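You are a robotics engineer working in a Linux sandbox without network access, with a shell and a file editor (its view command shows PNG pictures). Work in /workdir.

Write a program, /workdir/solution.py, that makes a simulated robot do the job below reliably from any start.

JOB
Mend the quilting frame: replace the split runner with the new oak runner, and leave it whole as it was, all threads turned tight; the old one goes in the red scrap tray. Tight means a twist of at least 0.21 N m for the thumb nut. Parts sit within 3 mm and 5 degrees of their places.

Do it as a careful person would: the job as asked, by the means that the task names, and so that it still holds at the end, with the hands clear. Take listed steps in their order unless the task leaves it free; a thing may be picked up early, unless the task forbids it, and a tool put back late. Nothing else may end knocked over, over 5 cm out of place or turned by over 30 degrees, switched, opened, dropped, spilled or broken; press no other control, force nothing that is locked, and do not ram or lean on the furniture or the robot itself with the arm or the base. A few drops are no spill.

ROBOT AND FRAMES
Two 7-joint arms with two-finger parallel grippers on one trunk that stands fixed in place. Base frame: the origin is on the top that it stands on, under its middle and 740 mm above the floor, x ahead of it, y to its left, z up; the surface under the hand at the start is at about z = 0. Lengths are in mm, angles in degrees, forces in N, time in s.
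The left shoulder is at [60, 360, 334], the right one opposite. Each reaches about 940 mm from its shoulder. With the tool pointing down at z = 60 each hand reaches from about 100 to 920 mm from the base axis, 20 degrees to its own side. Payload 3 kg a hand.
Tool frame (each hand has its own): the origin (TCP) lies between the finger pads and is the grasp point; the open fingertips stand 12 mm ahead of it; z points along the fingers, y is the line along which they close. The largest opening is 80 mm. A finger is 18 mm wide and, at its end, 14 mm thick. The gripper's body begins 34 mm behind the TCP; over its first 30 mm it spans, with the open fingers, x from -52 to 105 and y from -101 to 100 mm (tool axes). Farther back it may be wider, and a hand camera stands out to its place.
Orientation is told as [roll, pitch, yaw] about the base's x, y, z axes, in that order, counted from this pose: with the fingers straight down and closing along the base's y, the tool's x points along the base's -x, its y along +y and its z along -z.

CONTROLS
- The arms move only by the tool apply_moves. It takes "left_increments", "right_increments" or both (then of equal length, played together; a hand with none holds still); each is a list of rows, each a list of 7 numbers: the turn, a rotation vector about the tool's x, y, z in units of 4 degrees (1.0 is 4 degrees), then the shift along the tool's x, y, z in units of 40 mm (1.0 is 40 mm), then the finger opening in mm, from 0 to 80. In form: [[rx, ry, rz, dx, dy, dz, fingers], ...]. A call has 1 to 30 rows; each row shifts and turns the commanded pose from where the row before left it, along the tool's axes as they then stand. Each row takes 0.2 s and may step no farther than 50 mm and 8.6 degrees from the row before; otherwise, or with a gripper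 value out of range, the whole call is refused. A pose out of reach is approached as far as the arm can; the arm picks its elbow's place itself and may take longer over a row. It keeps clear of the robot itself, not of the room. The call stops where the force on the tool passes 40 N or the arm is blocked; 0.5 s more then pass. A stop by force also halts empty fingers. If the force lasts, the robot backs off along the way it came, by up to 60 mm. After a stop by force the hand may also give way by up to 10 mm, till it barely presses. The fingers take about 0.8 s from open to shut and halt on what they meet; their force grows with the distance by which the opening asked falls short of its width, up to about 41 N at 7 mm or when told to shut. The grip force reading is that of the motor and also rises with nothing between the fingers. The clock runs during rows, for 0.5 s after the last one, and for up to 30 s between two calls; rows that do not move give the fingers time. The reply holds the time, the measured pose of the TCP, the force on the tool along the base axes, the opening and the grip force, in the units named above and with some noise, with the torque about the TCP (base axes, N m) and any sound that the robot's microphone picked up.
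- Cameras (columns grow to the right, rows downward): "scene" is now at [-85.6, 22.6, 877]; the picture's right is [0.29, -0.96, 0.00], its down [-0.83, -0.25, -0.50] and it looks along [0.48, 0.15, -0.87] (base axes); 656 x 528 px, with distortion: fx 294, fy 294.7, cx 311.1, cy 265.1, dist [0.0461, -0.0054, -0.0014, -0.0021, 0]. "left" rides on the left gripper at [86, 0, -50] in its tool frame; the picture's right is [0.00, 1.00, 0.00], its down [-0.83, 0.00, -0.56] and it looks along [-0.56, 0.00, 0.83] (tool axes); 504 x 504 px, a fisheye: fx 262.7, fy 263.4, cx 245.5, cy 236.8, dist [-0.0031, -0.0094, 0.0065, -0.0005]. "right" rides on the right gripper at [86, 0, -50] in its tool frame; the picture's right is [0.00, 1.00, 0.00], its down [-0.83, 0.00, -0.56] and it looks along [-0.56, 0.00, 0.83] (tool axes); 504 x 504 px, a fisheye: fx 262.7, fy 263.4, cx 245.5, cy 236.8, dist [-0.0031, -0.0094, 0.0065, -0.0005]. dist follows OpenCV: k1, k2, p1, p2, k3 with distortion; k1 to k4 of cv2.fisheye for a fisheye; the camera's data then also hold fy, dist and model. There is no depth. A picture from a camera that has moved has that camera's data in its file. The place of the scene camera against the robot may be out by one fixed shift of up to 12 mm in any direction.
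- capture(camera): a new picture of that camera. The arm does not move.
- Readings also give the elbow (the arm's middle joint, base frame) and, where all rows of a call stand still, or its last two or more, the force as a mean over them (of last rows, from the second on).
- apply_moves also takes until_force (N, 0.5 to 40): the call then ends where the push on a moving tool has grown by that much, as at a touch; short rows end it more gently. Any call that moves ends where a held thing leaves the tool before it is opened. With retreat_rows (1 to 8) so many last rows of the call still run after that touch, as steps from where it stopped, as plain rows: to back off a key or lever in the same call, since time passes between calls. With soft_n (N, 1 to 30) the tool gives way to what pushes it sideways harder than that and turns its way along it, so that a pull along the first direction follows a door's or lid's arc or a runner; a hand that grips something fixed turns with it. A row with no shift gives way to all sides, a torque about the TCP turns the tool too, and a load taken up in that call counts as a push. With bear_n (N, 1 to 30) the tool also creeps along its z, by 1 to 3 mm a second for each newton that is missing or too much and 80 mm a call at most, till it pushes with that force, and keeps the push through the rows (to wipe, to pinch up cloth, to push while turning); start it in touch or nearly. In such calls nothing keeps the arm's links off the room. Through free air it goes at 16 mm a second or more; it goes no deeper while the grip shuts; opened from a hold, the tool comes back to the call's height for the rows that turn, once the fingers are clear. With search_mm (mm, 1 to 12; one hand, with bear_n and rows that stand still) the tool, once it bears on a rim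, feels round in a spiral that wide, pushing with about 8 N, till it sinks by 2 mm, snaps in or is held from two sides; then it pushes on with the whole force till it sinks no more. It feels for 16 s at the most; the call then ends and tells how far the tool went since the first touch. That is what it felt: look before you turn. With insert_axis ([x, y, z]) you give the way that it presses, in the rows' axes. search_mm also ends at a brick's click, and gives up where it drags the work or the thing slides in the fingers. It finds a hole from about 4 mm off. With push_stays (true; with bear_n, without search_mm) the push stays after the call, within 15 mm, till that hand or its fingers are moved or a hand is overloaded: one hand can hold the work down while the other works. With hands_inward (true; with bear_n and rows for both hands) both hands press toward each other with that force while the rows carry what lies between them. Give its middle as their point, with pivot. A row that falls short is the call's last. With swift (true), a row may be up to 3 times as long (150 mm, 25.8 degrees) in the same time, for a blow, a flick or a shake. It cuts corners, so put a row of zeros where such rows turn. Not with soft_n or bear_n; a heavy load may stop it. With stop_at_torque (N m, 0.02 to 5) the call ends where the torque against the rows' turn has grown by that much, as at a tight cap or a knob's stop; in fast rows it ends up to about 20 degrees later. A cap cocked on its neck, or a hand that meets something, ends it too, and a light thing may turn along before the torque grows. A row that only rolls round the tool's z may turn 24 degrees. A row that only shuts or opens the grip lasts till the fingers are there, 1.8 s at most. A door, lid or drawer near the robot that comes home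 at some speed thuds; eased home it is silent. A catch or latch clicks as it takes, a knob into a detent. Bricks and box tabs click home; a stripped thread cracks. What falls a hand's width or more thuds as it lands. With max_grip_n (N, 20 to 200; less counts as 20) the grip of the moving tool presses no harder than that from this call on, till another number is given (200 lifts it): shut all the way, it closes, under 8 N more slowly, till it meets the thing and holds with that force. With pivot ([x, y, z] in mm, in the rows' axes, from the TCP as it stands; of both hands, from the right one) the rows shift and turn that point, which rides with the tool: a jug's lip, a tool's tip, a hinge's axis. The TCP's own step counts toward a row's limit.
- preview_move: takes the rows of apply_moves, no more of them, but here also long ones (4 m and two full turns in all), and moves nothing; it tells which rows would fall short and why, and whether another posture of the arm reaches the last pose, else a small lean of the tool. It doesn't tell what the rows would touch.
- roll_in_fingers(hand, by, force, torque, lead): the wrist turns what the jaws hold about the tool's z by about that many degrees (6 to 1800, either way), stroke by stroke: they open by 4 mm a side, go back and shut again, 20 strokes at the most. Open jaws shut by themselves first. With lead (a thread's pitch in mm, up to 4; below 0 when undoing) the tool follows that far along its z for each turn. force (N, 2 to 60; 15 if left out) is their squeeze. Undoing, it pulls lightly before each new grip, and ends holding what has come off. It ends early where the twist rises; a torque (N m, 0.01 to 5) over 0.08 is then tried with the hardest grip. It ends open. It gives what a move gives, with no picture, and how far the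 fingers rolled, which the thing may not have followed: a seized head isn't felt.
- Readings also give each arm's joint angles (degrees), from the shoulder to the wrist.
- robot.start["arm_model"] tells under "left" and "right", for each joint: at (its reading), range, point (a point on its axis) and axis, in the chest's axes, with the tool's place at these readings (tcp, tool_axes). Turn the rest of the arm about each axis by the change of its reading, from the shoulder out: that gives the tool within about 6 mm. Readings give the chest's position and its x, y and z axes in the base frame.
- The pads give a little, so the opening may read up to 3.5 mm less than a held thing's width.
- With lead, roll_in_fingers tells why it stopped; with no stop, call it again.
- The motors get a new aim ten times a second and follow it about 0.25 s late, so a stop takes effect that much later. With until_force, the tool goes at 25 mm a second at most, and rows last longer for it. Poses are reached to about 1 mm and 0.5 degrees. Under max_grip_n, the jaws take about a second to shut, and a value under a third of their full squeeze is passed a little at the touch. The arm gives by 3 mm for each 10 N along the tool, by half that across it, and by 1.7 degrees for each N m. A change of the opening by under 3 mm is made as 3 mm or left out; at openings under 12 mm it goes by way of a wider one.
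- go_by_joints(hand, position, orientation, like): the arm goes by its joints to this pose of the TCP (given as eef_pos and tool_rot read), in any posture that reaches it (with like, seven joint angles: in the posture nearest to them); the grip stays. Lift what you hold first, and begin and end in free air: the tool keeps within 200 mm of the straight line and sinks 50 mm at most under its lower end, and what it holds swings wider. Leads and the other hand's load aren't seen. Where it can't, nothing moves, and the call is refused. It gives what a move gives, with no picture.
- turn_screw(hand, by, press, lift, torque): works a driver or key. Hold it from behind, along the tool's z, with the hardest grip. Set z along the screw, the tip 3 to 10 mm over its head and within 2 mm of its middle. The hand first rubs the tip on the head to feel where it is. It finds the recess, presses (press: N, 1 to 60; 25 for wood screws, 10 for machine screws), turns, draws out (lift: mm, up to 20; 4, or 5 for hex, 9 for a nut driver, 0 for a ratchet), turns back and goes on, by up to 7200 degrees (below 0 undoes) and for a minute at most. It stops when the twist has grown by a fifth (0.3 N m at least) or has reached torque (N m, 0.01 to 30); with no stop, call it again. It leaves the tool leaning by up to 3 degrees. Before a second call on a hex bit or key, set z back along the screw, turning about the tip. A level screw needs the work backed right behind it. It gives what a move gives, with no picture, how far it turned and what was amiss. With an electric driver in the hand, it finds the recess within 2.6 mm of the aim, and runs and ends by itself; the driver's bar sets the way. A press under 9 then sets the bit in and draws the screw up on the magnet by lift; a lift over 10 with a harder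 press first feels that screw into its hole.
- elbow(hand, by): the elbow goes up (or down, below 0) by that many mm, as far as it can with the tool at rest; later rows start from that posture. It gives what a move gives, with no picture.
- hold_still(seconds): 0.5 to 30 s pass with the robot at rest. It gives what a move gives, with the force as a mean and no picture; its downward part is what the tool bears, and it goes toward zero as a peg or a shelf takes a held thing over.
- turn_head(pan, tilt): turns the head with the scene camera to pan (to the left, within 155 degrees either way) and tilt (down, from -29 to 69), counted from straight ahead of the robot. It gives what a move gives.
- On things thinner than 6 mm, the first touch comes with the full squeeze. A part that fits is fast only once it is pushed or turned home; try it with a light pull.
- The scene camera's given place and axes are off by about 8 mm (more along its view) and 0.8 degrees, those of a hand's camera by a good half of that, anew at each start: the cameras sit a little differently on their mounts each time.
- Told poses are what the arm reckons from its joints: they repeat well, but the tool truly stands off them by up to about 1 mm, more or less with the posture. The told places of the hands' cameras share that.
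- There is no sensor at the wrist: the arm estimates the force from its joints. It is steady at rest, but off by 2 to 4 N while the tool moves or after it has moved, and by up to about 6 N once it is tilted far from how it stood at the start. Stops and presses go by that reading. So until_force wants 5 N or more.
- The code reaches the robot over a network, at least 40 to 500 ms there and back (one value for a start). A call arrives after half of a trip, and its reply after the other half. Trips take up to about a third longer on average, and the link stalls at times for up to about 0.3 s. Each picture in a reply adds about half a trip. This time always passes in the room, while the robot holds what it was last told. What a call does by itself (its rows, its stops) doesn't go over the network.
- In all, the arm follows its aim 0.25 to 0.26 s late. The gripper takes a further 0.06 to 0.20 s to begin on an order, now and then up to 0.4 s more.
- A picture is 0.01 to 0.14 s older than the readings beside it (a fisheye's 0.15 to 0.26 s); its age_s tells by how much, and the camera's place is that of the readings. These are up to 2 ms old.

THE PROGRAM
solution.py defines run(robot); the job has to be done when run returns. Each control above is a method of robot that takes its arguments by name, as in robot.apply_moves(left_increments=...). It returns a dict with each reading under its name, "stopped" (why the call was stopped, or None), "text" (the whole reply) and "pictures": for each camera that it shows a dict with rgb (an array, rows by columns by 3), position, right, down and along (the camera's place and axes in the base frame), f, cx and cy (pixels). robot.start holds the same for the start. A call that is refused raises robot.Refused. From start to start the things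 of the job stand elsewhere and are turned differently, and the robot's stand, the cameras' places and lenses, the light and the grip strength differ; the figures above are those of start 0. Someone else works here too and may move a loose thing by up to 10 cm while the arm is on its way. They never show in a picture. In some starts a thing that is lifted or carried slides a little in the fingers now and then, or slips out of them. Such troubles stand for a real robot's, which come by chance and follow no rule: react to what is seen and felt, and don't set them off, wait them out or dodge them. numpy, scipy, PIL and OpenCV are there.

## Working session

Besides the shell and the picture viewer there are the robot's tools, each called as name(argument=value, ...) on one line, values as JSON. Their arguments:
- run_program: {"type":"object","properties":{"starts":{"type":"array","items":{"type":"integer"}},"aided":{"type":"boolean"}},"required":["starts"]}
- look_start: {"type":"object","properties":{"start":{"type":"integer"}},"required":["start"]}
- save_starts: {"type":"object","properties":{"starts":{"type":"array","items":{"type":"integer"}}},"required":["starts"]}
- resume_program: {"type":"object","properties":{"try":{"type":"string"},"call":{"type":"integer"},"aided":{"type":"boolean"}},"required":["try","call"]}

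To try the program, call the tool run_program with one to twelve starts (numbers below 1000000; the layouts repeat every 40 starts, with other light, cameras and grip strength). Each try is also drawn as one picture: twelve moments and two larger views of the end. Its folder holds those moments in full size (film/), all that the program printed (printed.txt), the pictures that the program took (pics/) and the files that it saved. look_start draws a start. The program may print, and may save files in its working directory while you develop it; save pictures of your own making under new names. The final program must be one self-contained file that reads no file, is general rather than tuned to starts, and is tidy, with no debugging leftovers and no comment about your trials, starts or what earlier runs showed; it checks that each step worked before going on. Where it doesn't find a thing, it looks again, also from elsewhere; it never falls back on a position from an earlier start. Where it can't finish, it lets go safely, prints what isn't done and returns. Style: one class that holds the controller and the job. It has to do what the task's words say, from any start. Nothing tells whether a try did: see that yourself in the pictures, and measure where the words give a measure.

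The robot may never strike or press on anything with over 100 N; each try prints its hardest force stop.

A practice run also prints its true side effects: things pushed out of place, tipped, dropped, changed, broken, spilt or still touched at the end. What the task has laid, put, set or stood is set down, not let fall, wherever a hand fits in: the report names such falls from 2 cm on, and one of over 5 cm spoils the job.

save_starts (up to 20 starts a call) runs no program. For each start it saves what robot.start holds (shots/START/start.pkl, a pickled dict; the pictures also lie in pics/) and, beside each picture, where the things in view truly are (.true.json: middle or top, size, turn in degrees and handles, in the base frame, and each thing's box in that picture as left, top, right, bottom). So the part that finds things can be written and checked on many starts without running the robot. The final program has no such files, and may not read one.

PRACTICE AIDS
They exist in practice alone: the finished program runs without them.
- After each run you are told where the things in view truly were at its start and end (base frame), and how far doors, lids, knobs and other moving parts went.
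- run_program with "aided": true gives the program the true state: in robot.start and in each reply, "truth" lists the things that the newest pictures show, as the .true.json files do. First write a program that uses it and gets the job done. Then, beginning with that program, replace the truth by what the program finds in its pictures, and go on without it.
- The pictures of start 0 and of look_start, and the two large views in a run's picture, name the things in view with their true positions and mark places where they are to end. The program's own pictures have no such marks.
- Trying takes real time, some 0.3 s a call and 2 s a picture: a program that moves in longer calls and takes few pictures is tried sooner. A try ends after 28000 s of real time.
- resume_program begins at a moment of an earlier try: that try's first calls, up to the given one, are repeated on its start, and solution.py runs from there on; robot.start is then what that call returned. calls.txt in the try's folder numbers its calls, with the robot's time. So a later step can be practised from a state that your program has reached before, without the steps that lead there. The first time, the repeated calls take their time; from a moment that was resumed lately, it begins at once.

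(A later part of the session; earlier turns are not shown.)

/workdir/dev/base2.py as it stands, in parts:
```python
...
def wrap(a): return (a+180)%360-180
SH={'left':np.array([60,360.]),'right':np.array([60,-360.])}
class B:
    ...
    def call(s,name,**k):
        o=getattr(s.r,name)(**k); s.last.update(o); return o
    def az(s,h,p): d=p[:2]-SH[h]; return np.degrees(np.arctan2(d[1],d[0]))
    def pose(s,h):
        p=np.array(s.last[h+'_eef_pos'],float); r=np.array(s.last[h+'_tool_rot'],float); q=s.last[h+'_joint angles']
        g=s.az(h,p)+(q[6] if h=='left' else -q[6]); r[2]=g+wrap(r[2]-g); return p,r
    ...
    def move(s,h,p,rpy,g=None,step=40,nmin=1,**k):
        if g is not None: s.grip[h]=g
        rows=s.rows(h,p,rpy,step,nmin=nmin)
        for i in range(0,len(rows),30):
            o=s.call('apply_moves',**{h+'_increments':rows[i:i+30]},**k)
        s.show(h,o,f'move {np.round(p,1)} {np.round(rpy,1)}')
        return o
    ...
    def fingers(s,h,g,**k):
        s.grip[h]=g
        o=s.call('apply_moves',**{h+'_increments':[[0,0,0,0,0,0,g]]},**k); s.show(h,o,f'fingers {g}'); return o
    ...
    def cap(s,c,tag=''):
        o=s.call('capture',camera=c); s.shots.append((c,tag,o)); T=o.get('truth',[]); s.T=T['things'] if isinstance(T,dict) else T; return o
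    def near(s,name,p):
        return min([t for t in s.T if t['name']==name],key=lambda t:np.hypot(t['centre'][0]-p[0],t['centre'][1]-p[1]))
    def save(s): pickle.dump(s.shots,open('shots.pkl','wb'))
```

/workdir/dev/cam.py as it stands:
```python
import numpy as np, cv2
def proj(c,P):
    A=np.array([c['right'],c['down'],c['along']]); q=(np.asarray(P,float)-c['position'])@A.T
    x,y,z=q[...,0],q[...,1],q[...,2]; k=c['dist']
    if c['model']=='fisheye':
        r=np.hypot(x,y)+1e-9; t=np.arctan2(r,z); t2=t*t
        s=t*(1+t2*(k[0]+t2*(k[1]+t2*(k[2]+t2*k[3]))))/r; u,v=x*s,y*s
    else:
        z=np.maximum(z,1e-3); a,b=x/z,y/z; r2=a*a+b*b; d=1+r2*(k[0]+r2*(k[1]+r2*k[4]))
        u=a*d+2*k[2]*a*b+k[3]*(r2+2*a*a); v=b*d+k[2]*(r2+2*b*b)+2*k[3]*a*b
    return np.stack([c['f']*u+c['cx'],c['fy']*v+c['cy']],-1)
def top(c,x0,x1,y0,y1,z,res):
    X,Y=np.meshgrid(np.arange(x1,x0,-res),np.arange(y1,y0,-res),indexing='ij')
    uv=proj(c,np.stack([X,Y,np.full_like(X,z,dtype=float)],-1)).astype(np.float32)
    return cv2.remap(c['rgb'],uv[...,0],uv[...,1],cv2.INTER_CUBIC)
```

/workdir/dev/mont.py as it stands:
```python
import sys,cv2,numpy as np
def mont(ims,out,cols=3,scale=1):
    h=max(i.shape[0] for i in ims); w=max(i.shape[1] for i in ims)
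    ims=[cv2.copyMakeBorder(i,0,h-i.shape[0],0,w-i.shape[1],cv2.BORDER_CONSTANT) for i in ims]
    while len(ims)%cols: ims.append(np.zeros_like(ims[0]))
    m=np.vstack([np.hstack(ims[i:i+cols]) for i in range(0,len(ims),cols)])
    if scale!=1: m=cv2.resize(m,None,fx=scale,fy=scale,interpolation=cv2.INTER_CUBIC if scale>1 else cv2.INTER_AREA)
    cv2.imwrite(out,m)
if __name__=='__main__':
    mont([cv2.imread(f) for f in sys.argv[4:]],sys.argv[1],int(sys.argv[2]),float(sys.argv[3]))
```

```bash
cd /workdir; f=runs/006_start2/printed.txt; sed -e 's/ None {}//' -e "s/{'stops so far.*//" -e 's/"size.*//' $f | cut -c1-170 | sed -n '108,110p;140,144p;151,157p;164,171p'; cd dev; cat > shotsheet.py <<'E'
import sys,pickle,cv2,numpy as np
from mont import mont
S=pickle.load(open(sys.argv[1],'rb'))
if len(sys.argv)==2:
    print([(i,t) for i,(c,t,o) in enumerate(S)])
else:
    ims=[]
    for i in map(int,sys.argv[4:]):
        c,t,o=S[i]; im=np.ascontiguousarray(o['pictures'][c]['rgb'][:,:,::-1]); cv2.putText(im,f'{i} {t}',(5,495),0,.6,(255,0,0),2); ims.append(im)
    mont(ims,'m.png',int(sys.argv[2]),float(sys.argv[3]))
E
python3 shotsheet.py ../runs/006_start2/shots.pkl
```

```text
pull -> t 382.3 [233.1, 26.9, 113.1] [0.0, -0.1, -109.1] F [-1.0, 0.5, -0.7] T 0.06 w 26.9 36.4 q [-74, -7, 142, 152, 10, 24, -192]
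move [233.1  26.9 143.1] [ 0.000e+00 -1.000e-01  2.509e+02] -> t 384.1 [233.5, 26.2, 143.9] [0.0, -0.1, -109.1] F [-0.1, -0.4, -1.8] T -0.07 w 26.9 36.4 q [-72, 0, 138, 1
move [ 470. -270.  140.] [  0   0 170] -> t 387.4 [469.9, -269.2, 139.5] [0.0, -0.2, 170.1] F [-1.2, 0.7, -1.9] T 0.12 w 26.6 35.5 q [-99, 0, 112, 153, 0, 28, -158]
back -> t 507.6 [230.1, -139.8, 164.5] [-0.2, -0.2, -12.3] F [-0.9, -0.6, -0.9] T -0.05 w 35.6 0.1 q [-87, 43, 124, 174, -51, 47, 98] None 
stroke 14 -> t 511.4 [230.1, -139.8, 165.3] [0.3, -0.1, -96.9] F [-0.2, -0.5, -0.7] T -0.03 w 19.6 0.1 q [-84, 46, 120, 173, -55, 50, -174] None 
pull -> t 512.5 [229.8, -139.8, 167.1] [0.3, 0.0, -97.1] F [0.3, -0.6, -1.1] T -0.08 w 19.6 0.1 q [-84, 47, 121, 173, -55, 51, -174] None 
move [ 229.8 -139.8  197.1] [  0.3   0.  262.9] -> t 514.3 [229.6, -139.5, 197.1] [0.4, 0.0, -97.1] F [-0.1, -1.1, -1.3] T 0.09 w 0.0 28.7 q [-85, 54, 126, 172, -50, 58, 
move [ 420. -290.  140.] [  0   0 170] -> t 517.6 [420.5, -290.4, 139.4] [0.3, -0.2, 169.8] F [-0.8, -0.1, -1.2] T 0.0 w 0.0 28.7 q [-99, 26, 101, 159, -47, 36, -126] Non
move [449. -89.  82.] [ 0.  0. 78.] -> t 527.9 [448.9, -90.2, 81.7] [-0.2, 0.1, 78.3] F [-0.2, -1.1, -0.1] T 0.03 w 43.0 0.1 q [-88, -28, 129, 139, 45, 30, -75] None 
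move [449. -89.  82.] [ 0.  0. 78.] -> t 528.6 [449.1, -88.6, 81.8] [0.3, 0.2, 78.3] F [-0.7, -0.5, -0.6] T 0.06 w 43.0 0.1 q [-88, -28, 129, 139, 45, 31, -75] None 
move [449. -89.  82.] [ 0.  0. 78.] -> t 529.4 [448.9, -88.6, 82.8] [-0.2, -0.4, 77.8] F [-0.3, -0.6, -1.3] T 0.06 w 43.0 0.1 q [-88, -28, 129, 139, 46, 30, -75] None 
move [449. -89.  82.] [ 0.  0. 78.] -> t 530.2 [449.0, -89.5, 81.7] [0.3, 0.2, 77.8] F [-0.6, -0.2, -0.8] T 0.04 w 43.0 0.0 q [-88, -28, 129, 139, 45, 31, -75] None 
fingers 0 -> t 531.5 [448.8, -89.4, 81.7] [0.3, 0.2, 77.8] F [-1.5, 0.3, -0.9] T -0.02 w 28.1 36.8 q [-88, -28, 129, 139, 45, 31, -75] None 
move [449. -89. 125.] [ 0.  0. 78.] -> t 533.5 [449.1, -89.3, 124.7] [-0.2, 0.1, 78.4] F [0.1, -0.1, -0.8] T -0.01 w 28.1 37.4 q [-79, -22, 118, 141, 36, 34, -69] None 
move [508.1 -99.4 150. ] [ 0.  0. 78.] -> t 534.6 [508.0, -99.9, 150.2] [-0.1, 0.0, 77.8] F [-0.4, 0.2, -0.8] T -0.02 w 28.1 37.0 q [-87, -26, 118, 132, 35, 41, -72] None
move [218.9 -48.3 150. ] [ 0.  0. 80.] -> t 546.2 [218.3, -48.1, 149.7] [0.5, -0.1, 80.2] F [-0.7, 0.0, -1.4] T 0.02 w 42.0 0.1 q [12, -20, 58, 163, 35, 32, -42] None 
move [204. -38.  82.] [ 0.  0. 78.] -> t 548.0 [204.6, -38.1, 81.6] [-0.5, 0.0, 77.9] F [-1.7, 0.4, -0.2] T 0.0 w 42.0 0.0 q [-3, 8, 61, 163, -31, 15, 10] None 
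move [204. -38.  82.] [ 0.  0. 78.] -> t 548.8 [204.7, -37.9, 81.8] [0.1, 0.0, 77.8] F [-1.9, 0.5, 0.0] T 0.03 w 42.0 0.1 q [-4, 8, 62, 163, -30, 15, 9] None 
move [204. -38.  82.] [ 0.  0. 78.] -> t 549.5 [203.6, -37.8, 83.0] [0.0, 0.1, 77.9] F [-1.6, 0.4, -0.4] T -0.04 w 42.0 0.1 q [-4, 8, 63, 163, -29, 15, 8] None 
move [204. -38.  82.] [ 0.  0. 78.] -> t 550.3 [203.5, -37.8, 81.7] [0.0, 0.1, 78.4] F [-0.8, 0.4, 0.0] T 0.04 w 42.0 0.1 q [-4, 8, 62, 163, -30, 15, 8] None 
fingers 0 -> t 551.5 [203.7, -37.9, 81.7] [0.0, 0.1, 78.4] F [-0.6, 0.1, 0.2] T 0.04 w 27.3 36.9 q [-4, 8, 62, 163, -30, 15, 9] None 
move [204. -38. 125.] [ 0.  0. 78.] -> t 553.5 [204.2, -39.3, 125.5] [1.1, -0.1, 77.9] F [-0.8, 0.0, -9.0] T 0.02 w 27.9 36.9 q [-54, 15, 112, 164, -31, 26, 8] None 
move [263.1 -48.4 150. ] [ 0.  0. 78.] -> t 555.4 [262.3, -47.4, 150.2] [-1.5, 0.2, 78.0] F [-1.7, -2.1, -7.1] T -0.05 w 28.8 36.9 q [-62, 20, 112, 159, -37, 33, 6] None 
[(0, 'parked'), (1, 'calib'), (2, 'calib'), (3, 'calib'), (4, 'calib'), (5, 'calib'), (6, 'calib'), (7, 'nut above'), (8, 'pull 11'), (9, 'pull 12'), (10, 'pull 13'), (11, 'pull 14'), (12, 'pull 15'), (13, 'nut lifted'), (14, 'nut lifted'), (15, 'nut down'), (16, 'nut parked'), (17, 'nut above'), (18, 'nut lifted'), (19, 'nut down'), (20, 'nut parked'), (21, 'nut above'), (22, 'nut lifted'), (23, 'nut down'), (24, 'nut parked'), (25, 'nut above'), (26, 'nut lifted'), (27, 'nut down'), (28, 'nut parked'), (29, 'stretcher above'), (30, 'stretcher at'), (31, 'stretcher gripped'), (32, 'stretcher lifted'), (33, 'stretcher aside'), (34, 'stretcher parked'), (35, 'stretcher above'), (36, 'stretcher at'), (37, 'stretcher gripped'), (38, 'stretcher lifted'), (39, 'stretcher aside'), (40, 'stretcher parked'), (41, 'bare'), (42, 'split above'), (43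, 'split gripped'), (44, 'split lifted'), (45, 'split over tray'), (46, 'in tray'), (47, 'bare'), (48, 'bare studs'), (49, 'bare studs'), (50, 'bare studs'), (51, 'new above'), (52, 'new above'), (53, 'new gripped'), (54, 'new hover'), (55, 'new aside'), (56, 'end')]
```

```bash
cd /workdir/dev; python3 shotsheet.py ../runs/006_start2/shots.pkl 4 1 2 3 16 29 32 33 34 46 48 52 53 54
```

```text
(no output)
```

View /workdir/dev/m.png

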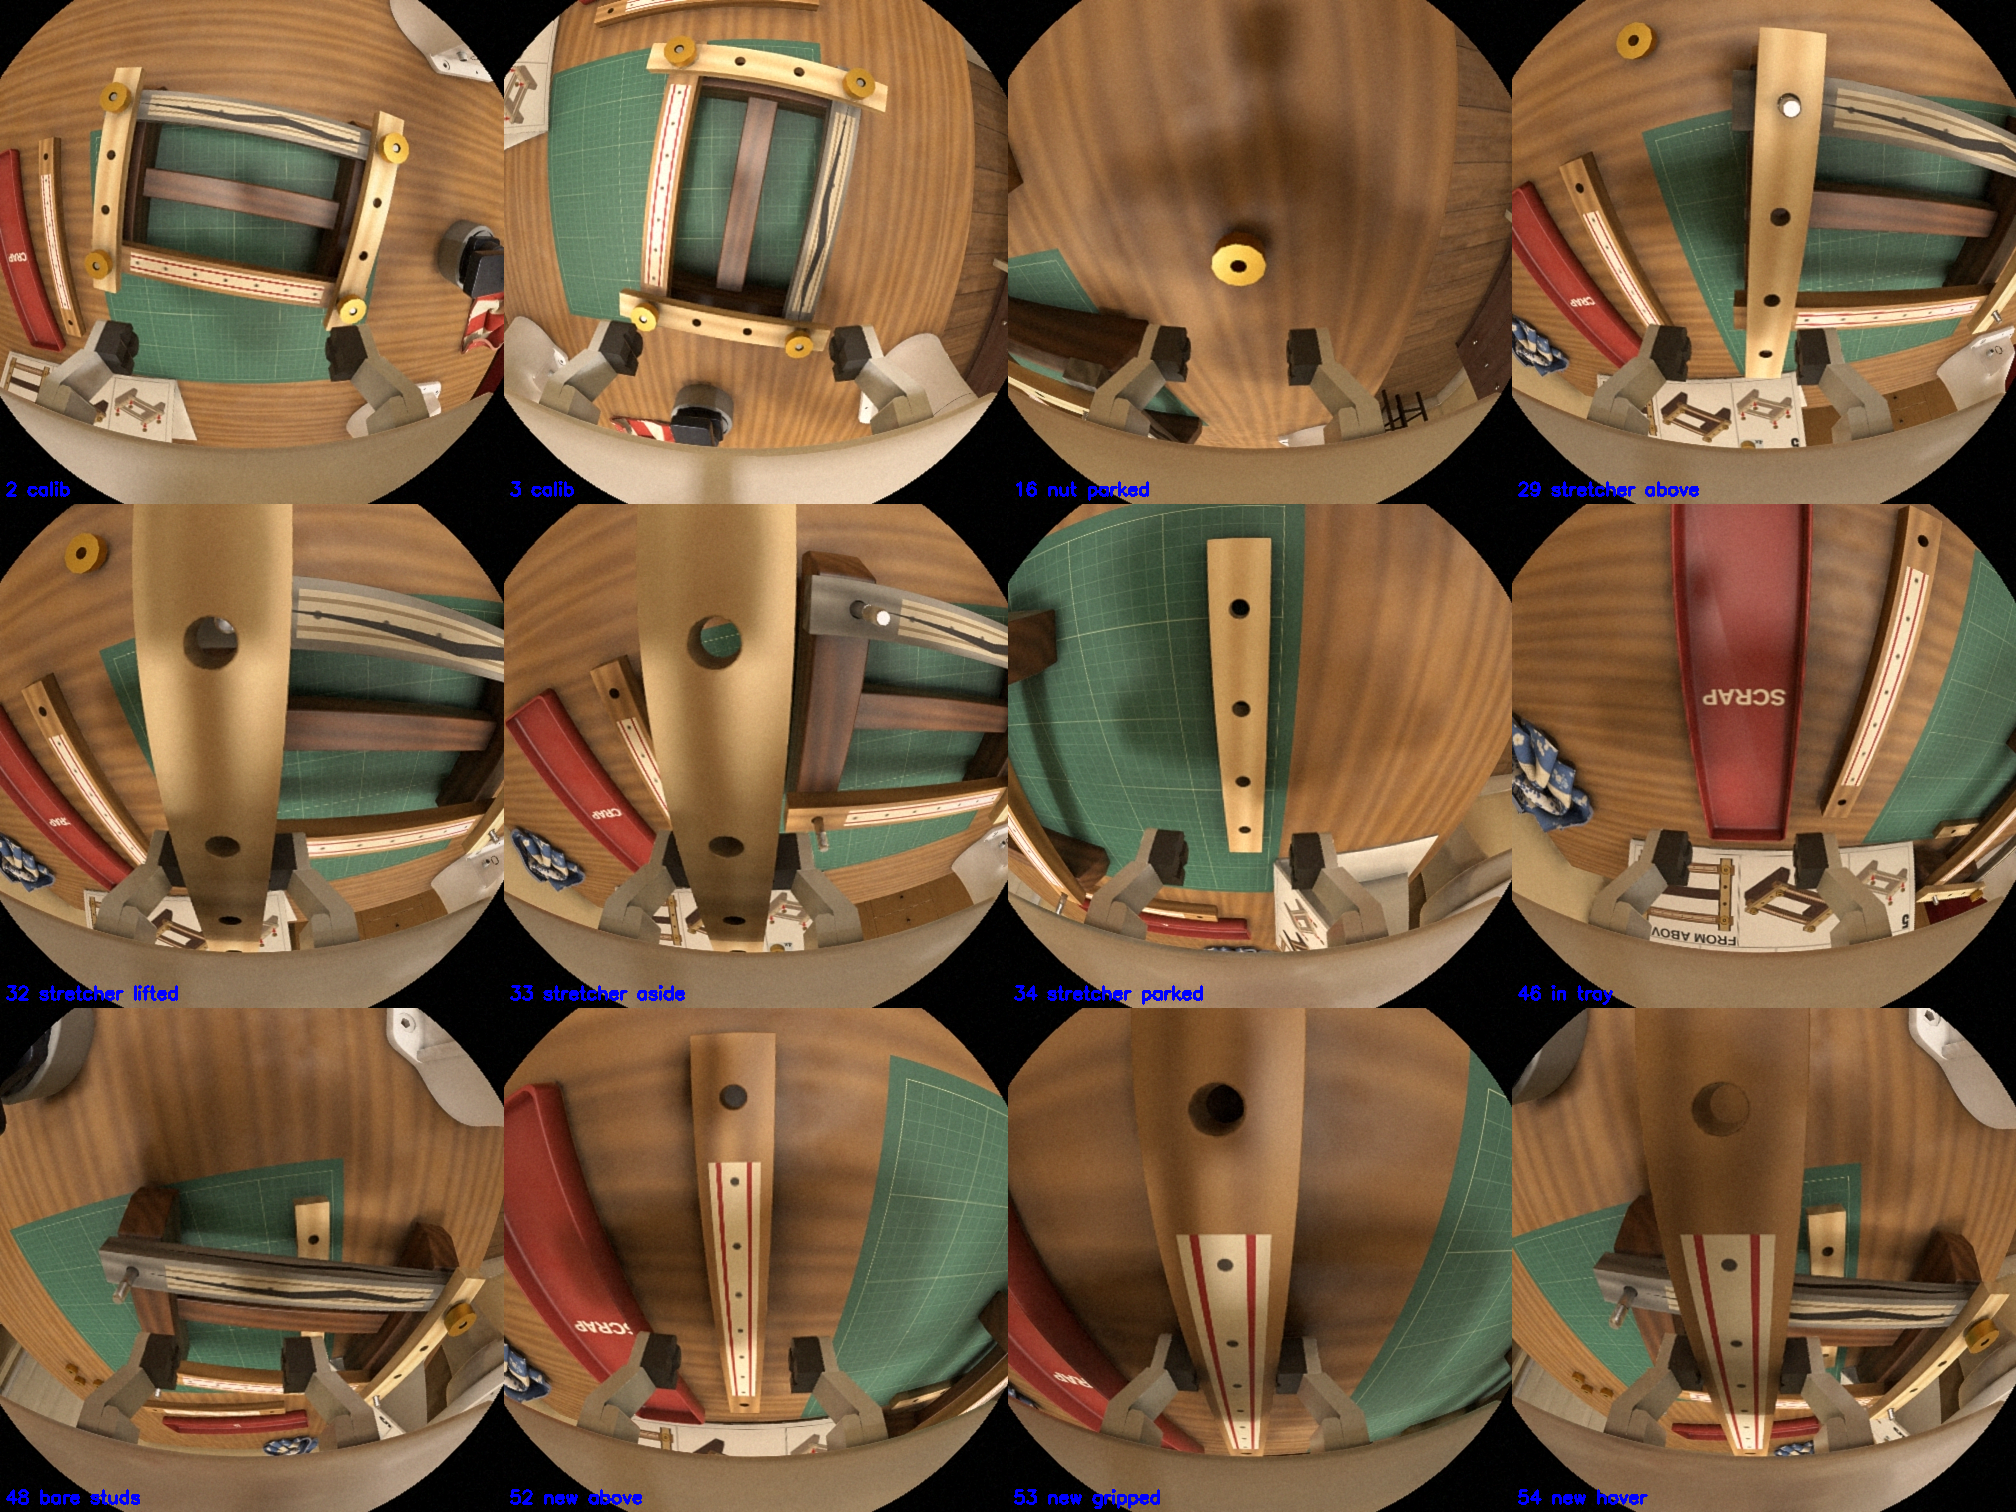

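```bash
cd /workdir/dev; cat > geo.py <<'E'
import pickle,cv2,numpy as np
from scipy.spatial.transform import Rotation as Rot
from scipy.optimize import least_squares
from cam import proj
from mont import mont
S=pickle.load(open('../runs/006_start2/shots.pkl','rb'))
def corr(c,x):
    c=dict(c); A=np.array([c['right'],c['down'],c['along']]); c['position']=c['position']+A.T@x[:3]
    A=Rot.from_rotvec(x[3:6]).as_matrix().T@A; c['right'],c['down'],c['along']=A; return c
def rz(a): return Rot.from_euler('z',a,degrees=True).as_matrix()
def rect(c,p,yaw,z,hx,hy,res):
    X,Y=np.meshgrid(np.arange(-hx,hx+1e-6,res),np.arange(hy,-hy-1e-6,-res))
    P=np.stack([X,Y,0*X+z],-1)@rz(yaw).T+[p[0],p[1],0]
    uv=proj(c,P).astype(np.float32); return cv2.remap(c['rgb'],uv[...,0],uv[...,1],cv2.INTER_CUBIC)
views=[S[i][2]['pictures']['right'] for i in range(1,7)]
H=[(125*i,26*j,82) for i in(1,-1) for j in (1,-1)]
x=np.zeros(6); W=np.array(H,float)@rz(-10).T+[342,-70,0]
for it in range(3):
    obs=[]
    for vi,c in enumerate(views):
        cc=corr(c,x)
        for k,w in enumerate(W):
            uv=proj(cc,w)
            if np.hypot(*(uv-[245,237]))>235 or uv[1]>400 or uv[1]<12: continue
            g=rect(cc,w,0,w[2],16,16,.2)[...,1].astype(np.float32)
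            yy,xx=np.mgrid[-35:36,-35:36]*.2; r=np.hypot(xx,yy); T=np.clip((r-4.75)/.6,-1,1).astype(np.float32)
            m=cv2.matchTemplate(g,T,cv2.TM_CCOEFF_NORMED); j,i=np.unravel_index(m.argmax(),m.shape)
            if m.max()<.8: continue
            obs.append((vi,k,proj(cc,w+[(i+35-80)*.2,-(j+35-80)*.2,0])))
    def res(v):
        Wp=v[6:].reshape(-1,3); return np.concatenate([proj(corr(views[a],v[:6]),Wp[k])-uv for a,k,uv in obs]+[(Wp[:,2]-82)*3])
    r=least_squares(res,np.r_[x,W.ravel()],loss='soft_l1',f_scale=.5); x=r.x[:6]; W=r.x[6:].reshape(-1,3)
    print(len(obs),np.std(r.fun),x[:3].round(2),np.degrees(x[3:]).round(2))
print(W.round(2),np.linalg.norm(W[0]-W[1]),np.linalg.norm(W[2]-W[3]),np.linalg.norm(W[0]-W[2]),np.linalg.norm(W[1]-W[3]))
print(r.fun[:-4].reshape(-1,2).round(1).tolist())
C=W.mean(0); d=W[0]+W[1]-W[2]-W[3]; yaw=np.degrees(np.arctan2(d[1],d[0])); print(C,yaw)
np.save('cal006.npy',np.r_[x,C,yaw])
def grid(im,hx,hy,res,st=5):
    im=np.ascontiguousarray(im[:,:,::-1])
    for a in np.arange(-hx,hx+1,st):
        u=int(round((a+hx)/res)); cv2.line(im,(u,0),(u,8),(255,255,0),1)
        if a%20==0: cv2.putText(im,str(int(a)),(u-8,20),0,.4,(255,255,0),1)
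    for a in np.arange(-hy,hy+1,st):
        u=int(round((hy-a)/res)); cv2.line(im,(0,u),(8,u),(255,255,0),1)
    return im
a=grid(rect(corr(S[52][2]['pictures']['right'],x),[609,-9],89,18,160,20,.17),160,20,.17)
b=grid(rect(corr(S[34][2]['pictures']['right'],x),[303,189],0,14,160,20,.17),160,20,.17)
c=grid(rect(corr(views[3],x),C+rz(yaw)@[0,-78,0],yaw,68,160,20,.17),160,20,.17)
d=grid(rect(corr(views[5],x),C+rz(yaw)@[0,78,0],yaw,68,160,20,.17),160,20,.17)
mont([a,b,c,d],'m.png',1)
E
python3 geo.py
```

```text
23 0.29026285822118425 [ 6.7  -2.93  1.66] [-0.04 -0.23 -0.34]
24 0.3761399591196552 [ 6.74 -2.95  1.67] [-0.04 -0.25 -0.32]
24 0.3551304901417269 [ 6.6  -2.96  1.71] [-0.05 -0.22 -0.28]
[[ 469.95  -65.91   81.96]
 [ 461.19 -117.18   81.91]
 [ 224.92  -22.14   82.04]
 [ 215.81  -73.17   82.03]] 52.014881758344956 51.84015551053817 248.90459791620472 249.29518936430284
[[0.0, -0.1], [-0.2, 0.3], [0.3, 0.2], [0.2, -0.0], [0.0, -0.0], [-0.6, -0.4], [-0.4, 0.1], [-0.4, 0.3], [0.3, -0.4], [0.5, -0.4], [-0.4, -0.4], [-0.5, -0.3], [0.3, -0.0], [-0.1, 0.4], [0.2, 0.0], [0.1, 0.0], [1.2, 0.4], [0.6, 0.4], [-0.0, -0.1], [-0.2, -0.1], [0.5, 0.5], [0.1, 0.7], [-0.2, -0.5], [-0.4, -0.4]]
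[342.96712611 -69.60148904  81.98570062] -10.147505884819756
```

View /workdir/dev/m.png

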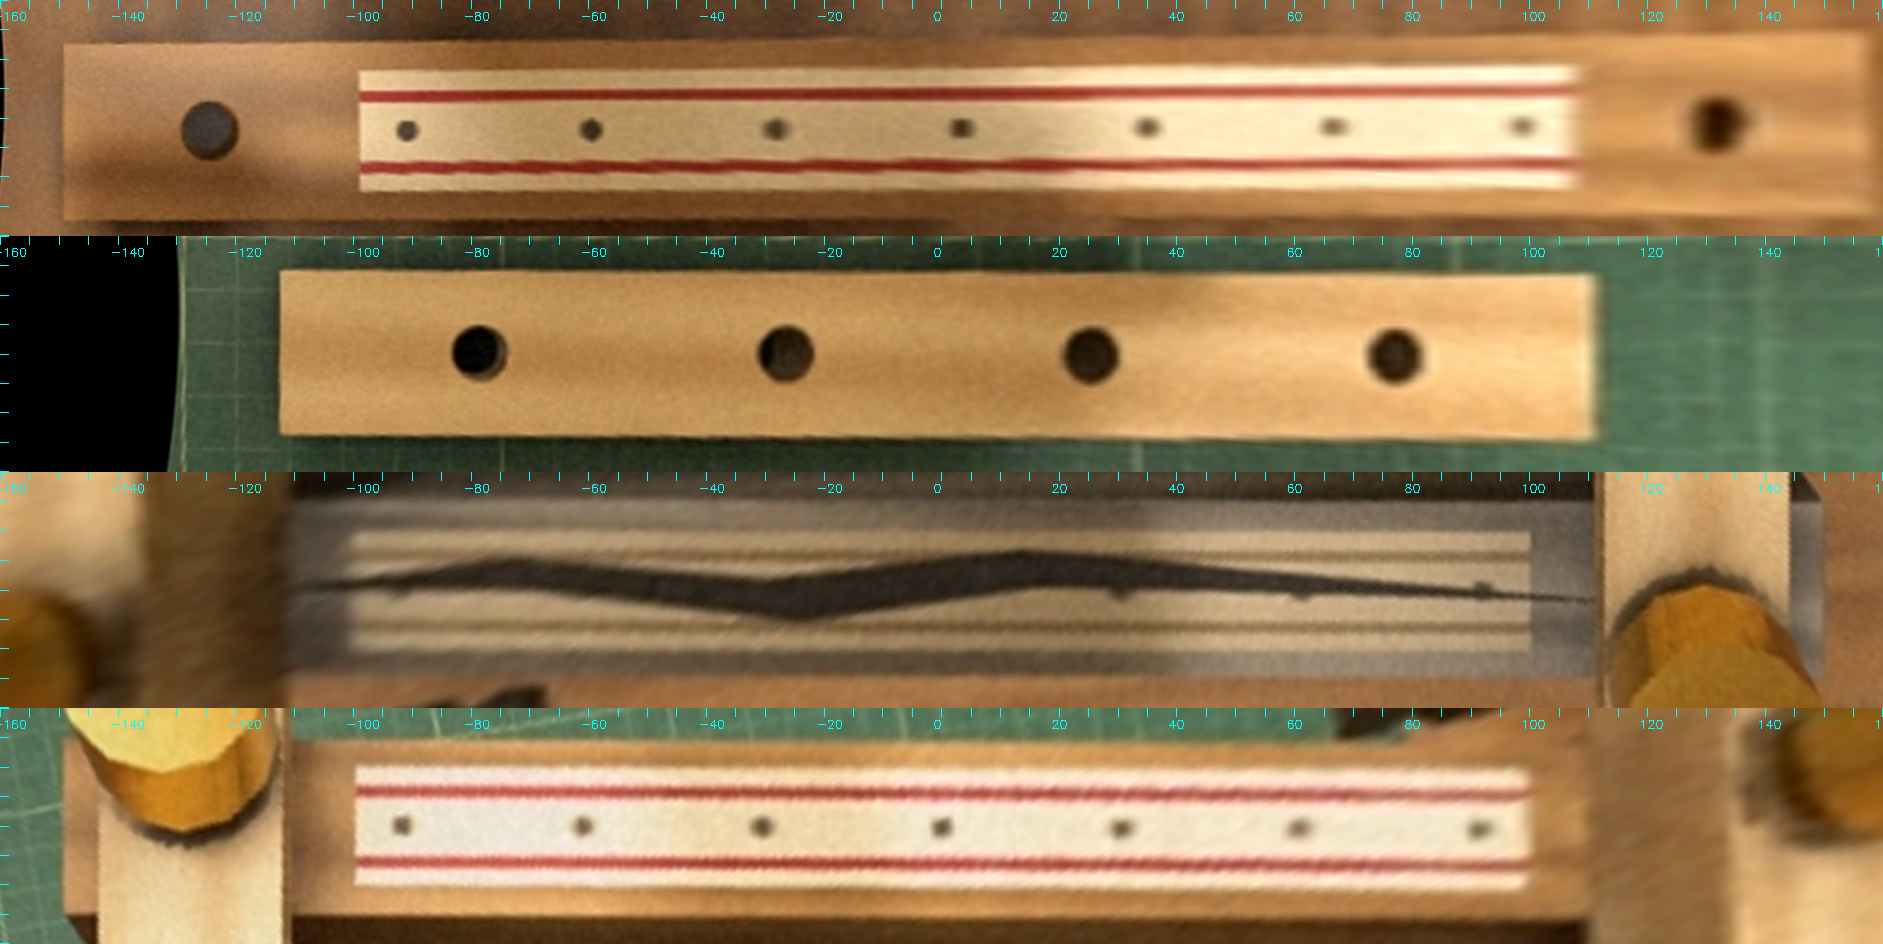

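```bash
cd /workdir/dev; cat > geo2.py <<'E'
exec(open('geo.py').read().split("views=")[0])
v=np.load('cal006.npy'); x=v[:6]; C=v[6:9]; yaw=v[9]
def show(i,box,lines,sc=4,C=C,yaw=yaw,gam=.6):
    c=corr(S[i][2]['pictures']['right'],x); im=(255*(c['rgb']/255.)**gam).astype(np.uint8)[box[1]:box[3],box[0]:box[2],::-1]
    im=cv2.resize(im,None,fx=sc,fy=sc,interpolation=cv2.INTER_CUBIC)
    for a,b in lines:
        P=np.linspace(a,b,25)@rz(yaw).T+[C[0],C[1],0]
        for u in (proj(c,P)-box[:2]+.5)*sc-.5: cv2.circle(im,tuple(np.round(u).astype(int)),1,(255,255,0),-1)
    return im
L=[]
for sx in(1,-1):
    for xx in(107,143):
        L+=[([sx*xx,-100,50],[sx*xx,100,50]),([sx*xx,-112,0],[sx*xx,112,0])]
        for sy in (1,-1): L+=[([sx*xx,sy*112,0],[sx*xx,sy*112,38])]
    for sy in(1,-1): L+=[([sx*107,sy*100,50],[sx*143,sy*100,50]),([sx*107,sy*112,38],[sx*143,sy*112,38])]
for sy in (1,-1): L+=[([-107,sy*15,30],[107,sy*15,30])]
S5=pickle.load(open('../runs/005_start39/shots.pkl','rb'))
a=show(5,[20,30,330,340],L,3); b=show(6,[100,60,410,370],L,3)
c=show(48,[60,150,215,305],[],6); d=show(33,[270,30,425,185],[],6)
mont([a,b,c,d],'m.png',2)
E
python3 geo2.py
```

```text
(no output)
```

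View /workdir/dev/m.png

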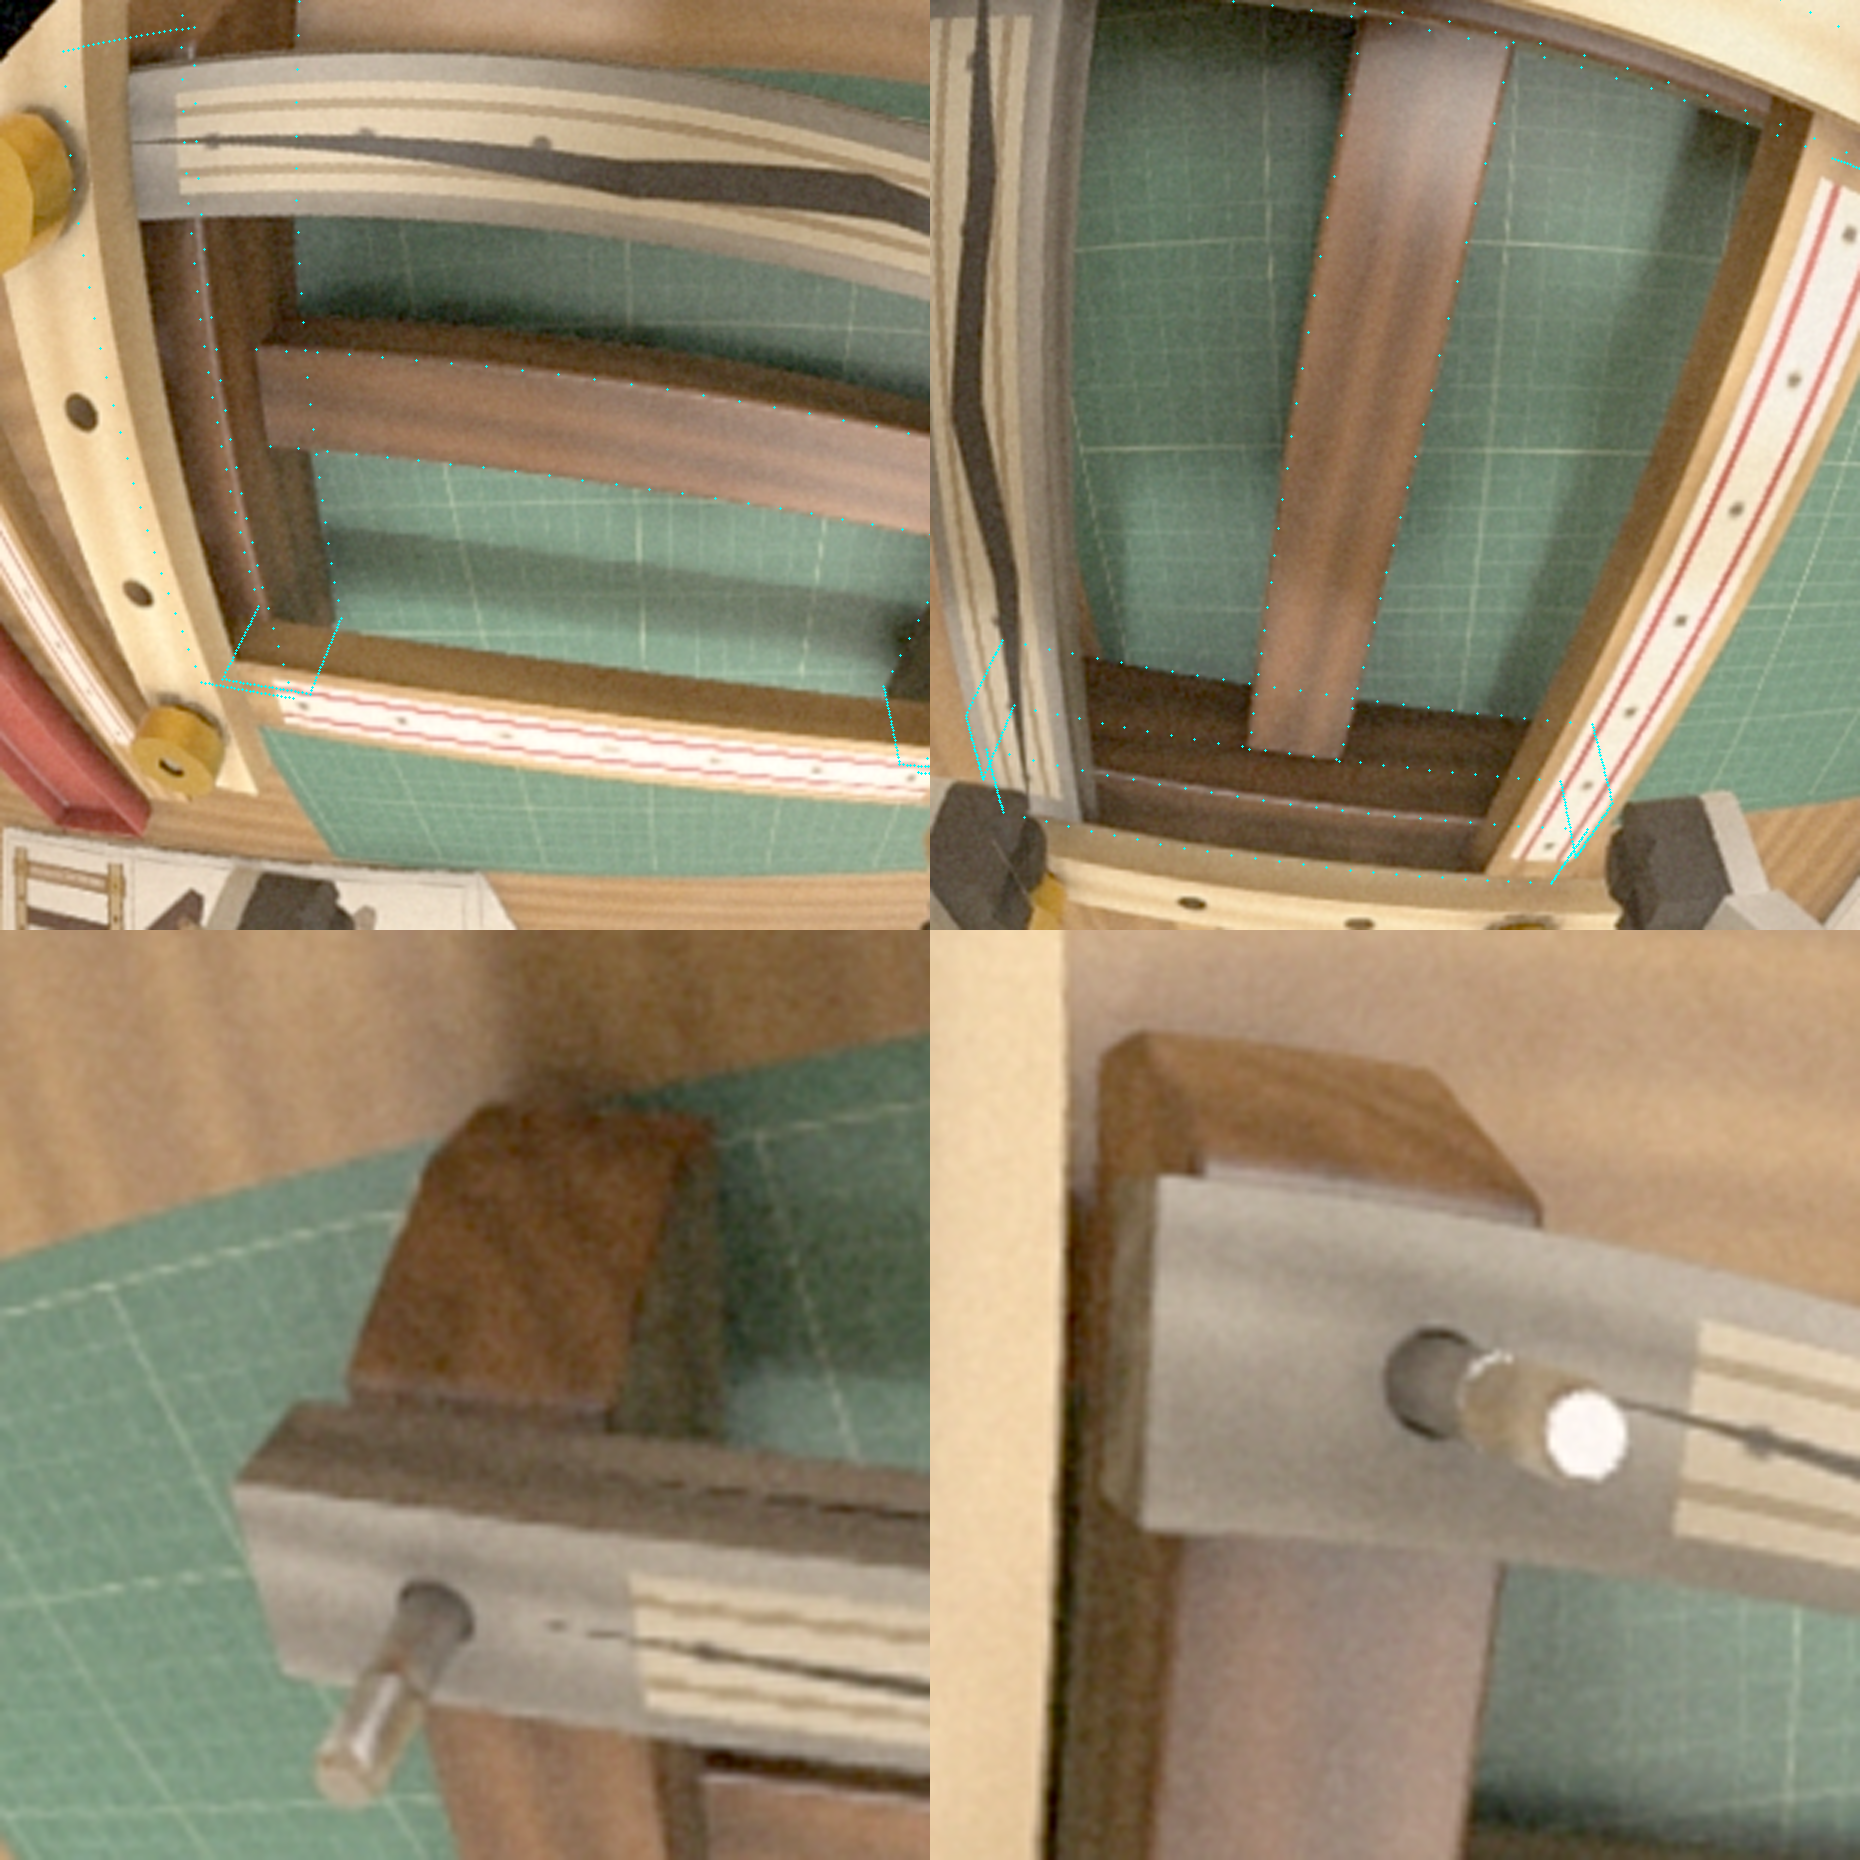

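```bash
cd /workdir; cat dev/base2.py > solution.py; cat >> solution.py <<'E'
def like(h,p,yaw):
    d=p[:2]-SH[h]; az=np.degrees(np.arctan2(d[1],d[0])); r=np.hypot(*d)-88; z=p[2]+207-334
    a,b=np.hypot(316,82.5),np.hypot(384,82.5); D=np.hypot(r,z)
    el=np.degrees(np.arccos(np.clip((a*a+b*b-D*D)/2/a/b,-1,1))); sh=np.degrees(np.arccos(np.clip((a*a+D*D-b*b)/2/a/D,-1,1)))
    q2=90-np.degrees(np.arctan2(z,r))-sh-14.63; q4=180-el+26.76; s=1 if h=='right' else -1
    return [float(v) for v in (s*az,q2,0,q4,0,180-q2-q4,s*(az-yaw))]
def run(robot):
    b=B(robot)
    try: go(b,robot)
    finally: b.save()
def go(b,robot):
    h='right'; Z=np.array([0,0,1.])
    def gj(h,p,r):
        p=np.array(p,float)
        try:
            o=b.call('go_by_joints',hand=h,position=[float(v) for v in p],orientation=[float(r[0]),float(r[1]),float(wrap(r[2]))],like=like(h,p,r[2])); b.show(h,o,f'gj {p.round()} {r} like {np.round(like(h,p,r[2]))}')
        except robot.Refused as e: print('refused',p,r,e)
    def still(h,n=2):
        o=b.call('apply_moves',**{h+'_increments':[[0,0,0,0,0,0,b.grip[h]]]*n}); b.show(h,o,'still'); return o
    gj('left',[400,480,400],[0,0,20])
    b.cap('scene','parked')
    F=b.near('frame stand',[0,0]); c=np.array(F['centre'],float); fy=F['yaw']
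    u=np.array([np.cos(np.radians(fy)),np.sin(np.radians(fy)),0]); v=np.array([-u[1],u[0],0]); c[2]=0
    for yaw,z,pit in ((0,230,20),(90,230,20),(180,230,20),(180,150,0),(90,170,-10),(0,150,0)):
        d=np.array([np.cos(np.radians(yaw)),np.sin(np.radians(yaw)),0])
        gj(h,c+z*Z+(d*40 if pit>0 else -d*10),[0,pit,yaw]); b.cap(h,'early'); still(h,1); b.cap(h,'calib')
    gj(h,[700,0,150],[0,0,90]); gj(h,[400,-330,150],[0,0,0]); gj(h,[300,200,150],[0,0,180])
    n=c+125*u+78*v; y0=b.az(h,n)+45
    gj(h,n+150*Z,[0,0,y0]); b.cap(h,'nut above'); n=np.array(b.near('thumb nut',n)['centre'],float)
    b.move(h,n+16*Z,[0,0,y0],g=38); b.move(h,n+6*Z,[0,0,y0],step=2.5); still(h)
    def nut():
        b.cap(h,'n'); print('   NUT',b.near('thumb nut',n)['centre'],b.near('thumb nut',n)['yaw'],'stand',[(t['centre'],t['yaw']) for t in b.T if t['name']=='frame stand'])
    def turn(a,k,**kw):
        o=b.call('apply_moves',right_increments=[[0,0,a/4,0,0,0,b.grip[h]]]*k+[[0,0,0,0,0,0,b.grip[h]]]*2,**kw); b.show(h,o,f'turn {a*k}'); 
        s=[l for l in o['text'].split('\n') if 'sound' in l or 'hear' in l]
        if s: print(s)
    b.fingers(h,0); still(h); nut()
    for i in range(5): turn(-2,1)
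    nut(); turn(-10,8); nut(); turn(10,7); nut()
    turn(1,30-2,stop_at_torque=.2); still(h); nut()
    turn(-10,9); nut()
    o=b.call('roll_in_fingers',hand=h,by=360,torque=.3,lead=1.25); b.show(h,o,'roll'); nut()
    b.grip[h]=38; p,r=b.pose(h); b.move(h,p,[0,0,y0+40]); b.fingers(h,0); nut()
    for i in range(14):
        turn(3,1)
        if i%3==2: nut()
    for i in range(4): turn(5,3); nut()
    b.fingers(h,40); p,r=b.pose(h); b.move(h,p+100*Z,r)
    gj(h,[450,-50,250],[0,0,0]); gj('left',[480,270,230],[0,-40,-90]); b.cap('left','hand side')
    gj(h,[450,-50,250],[0,0,90]);b.cap('left','hand side')
E
```

```text
(no output)
```

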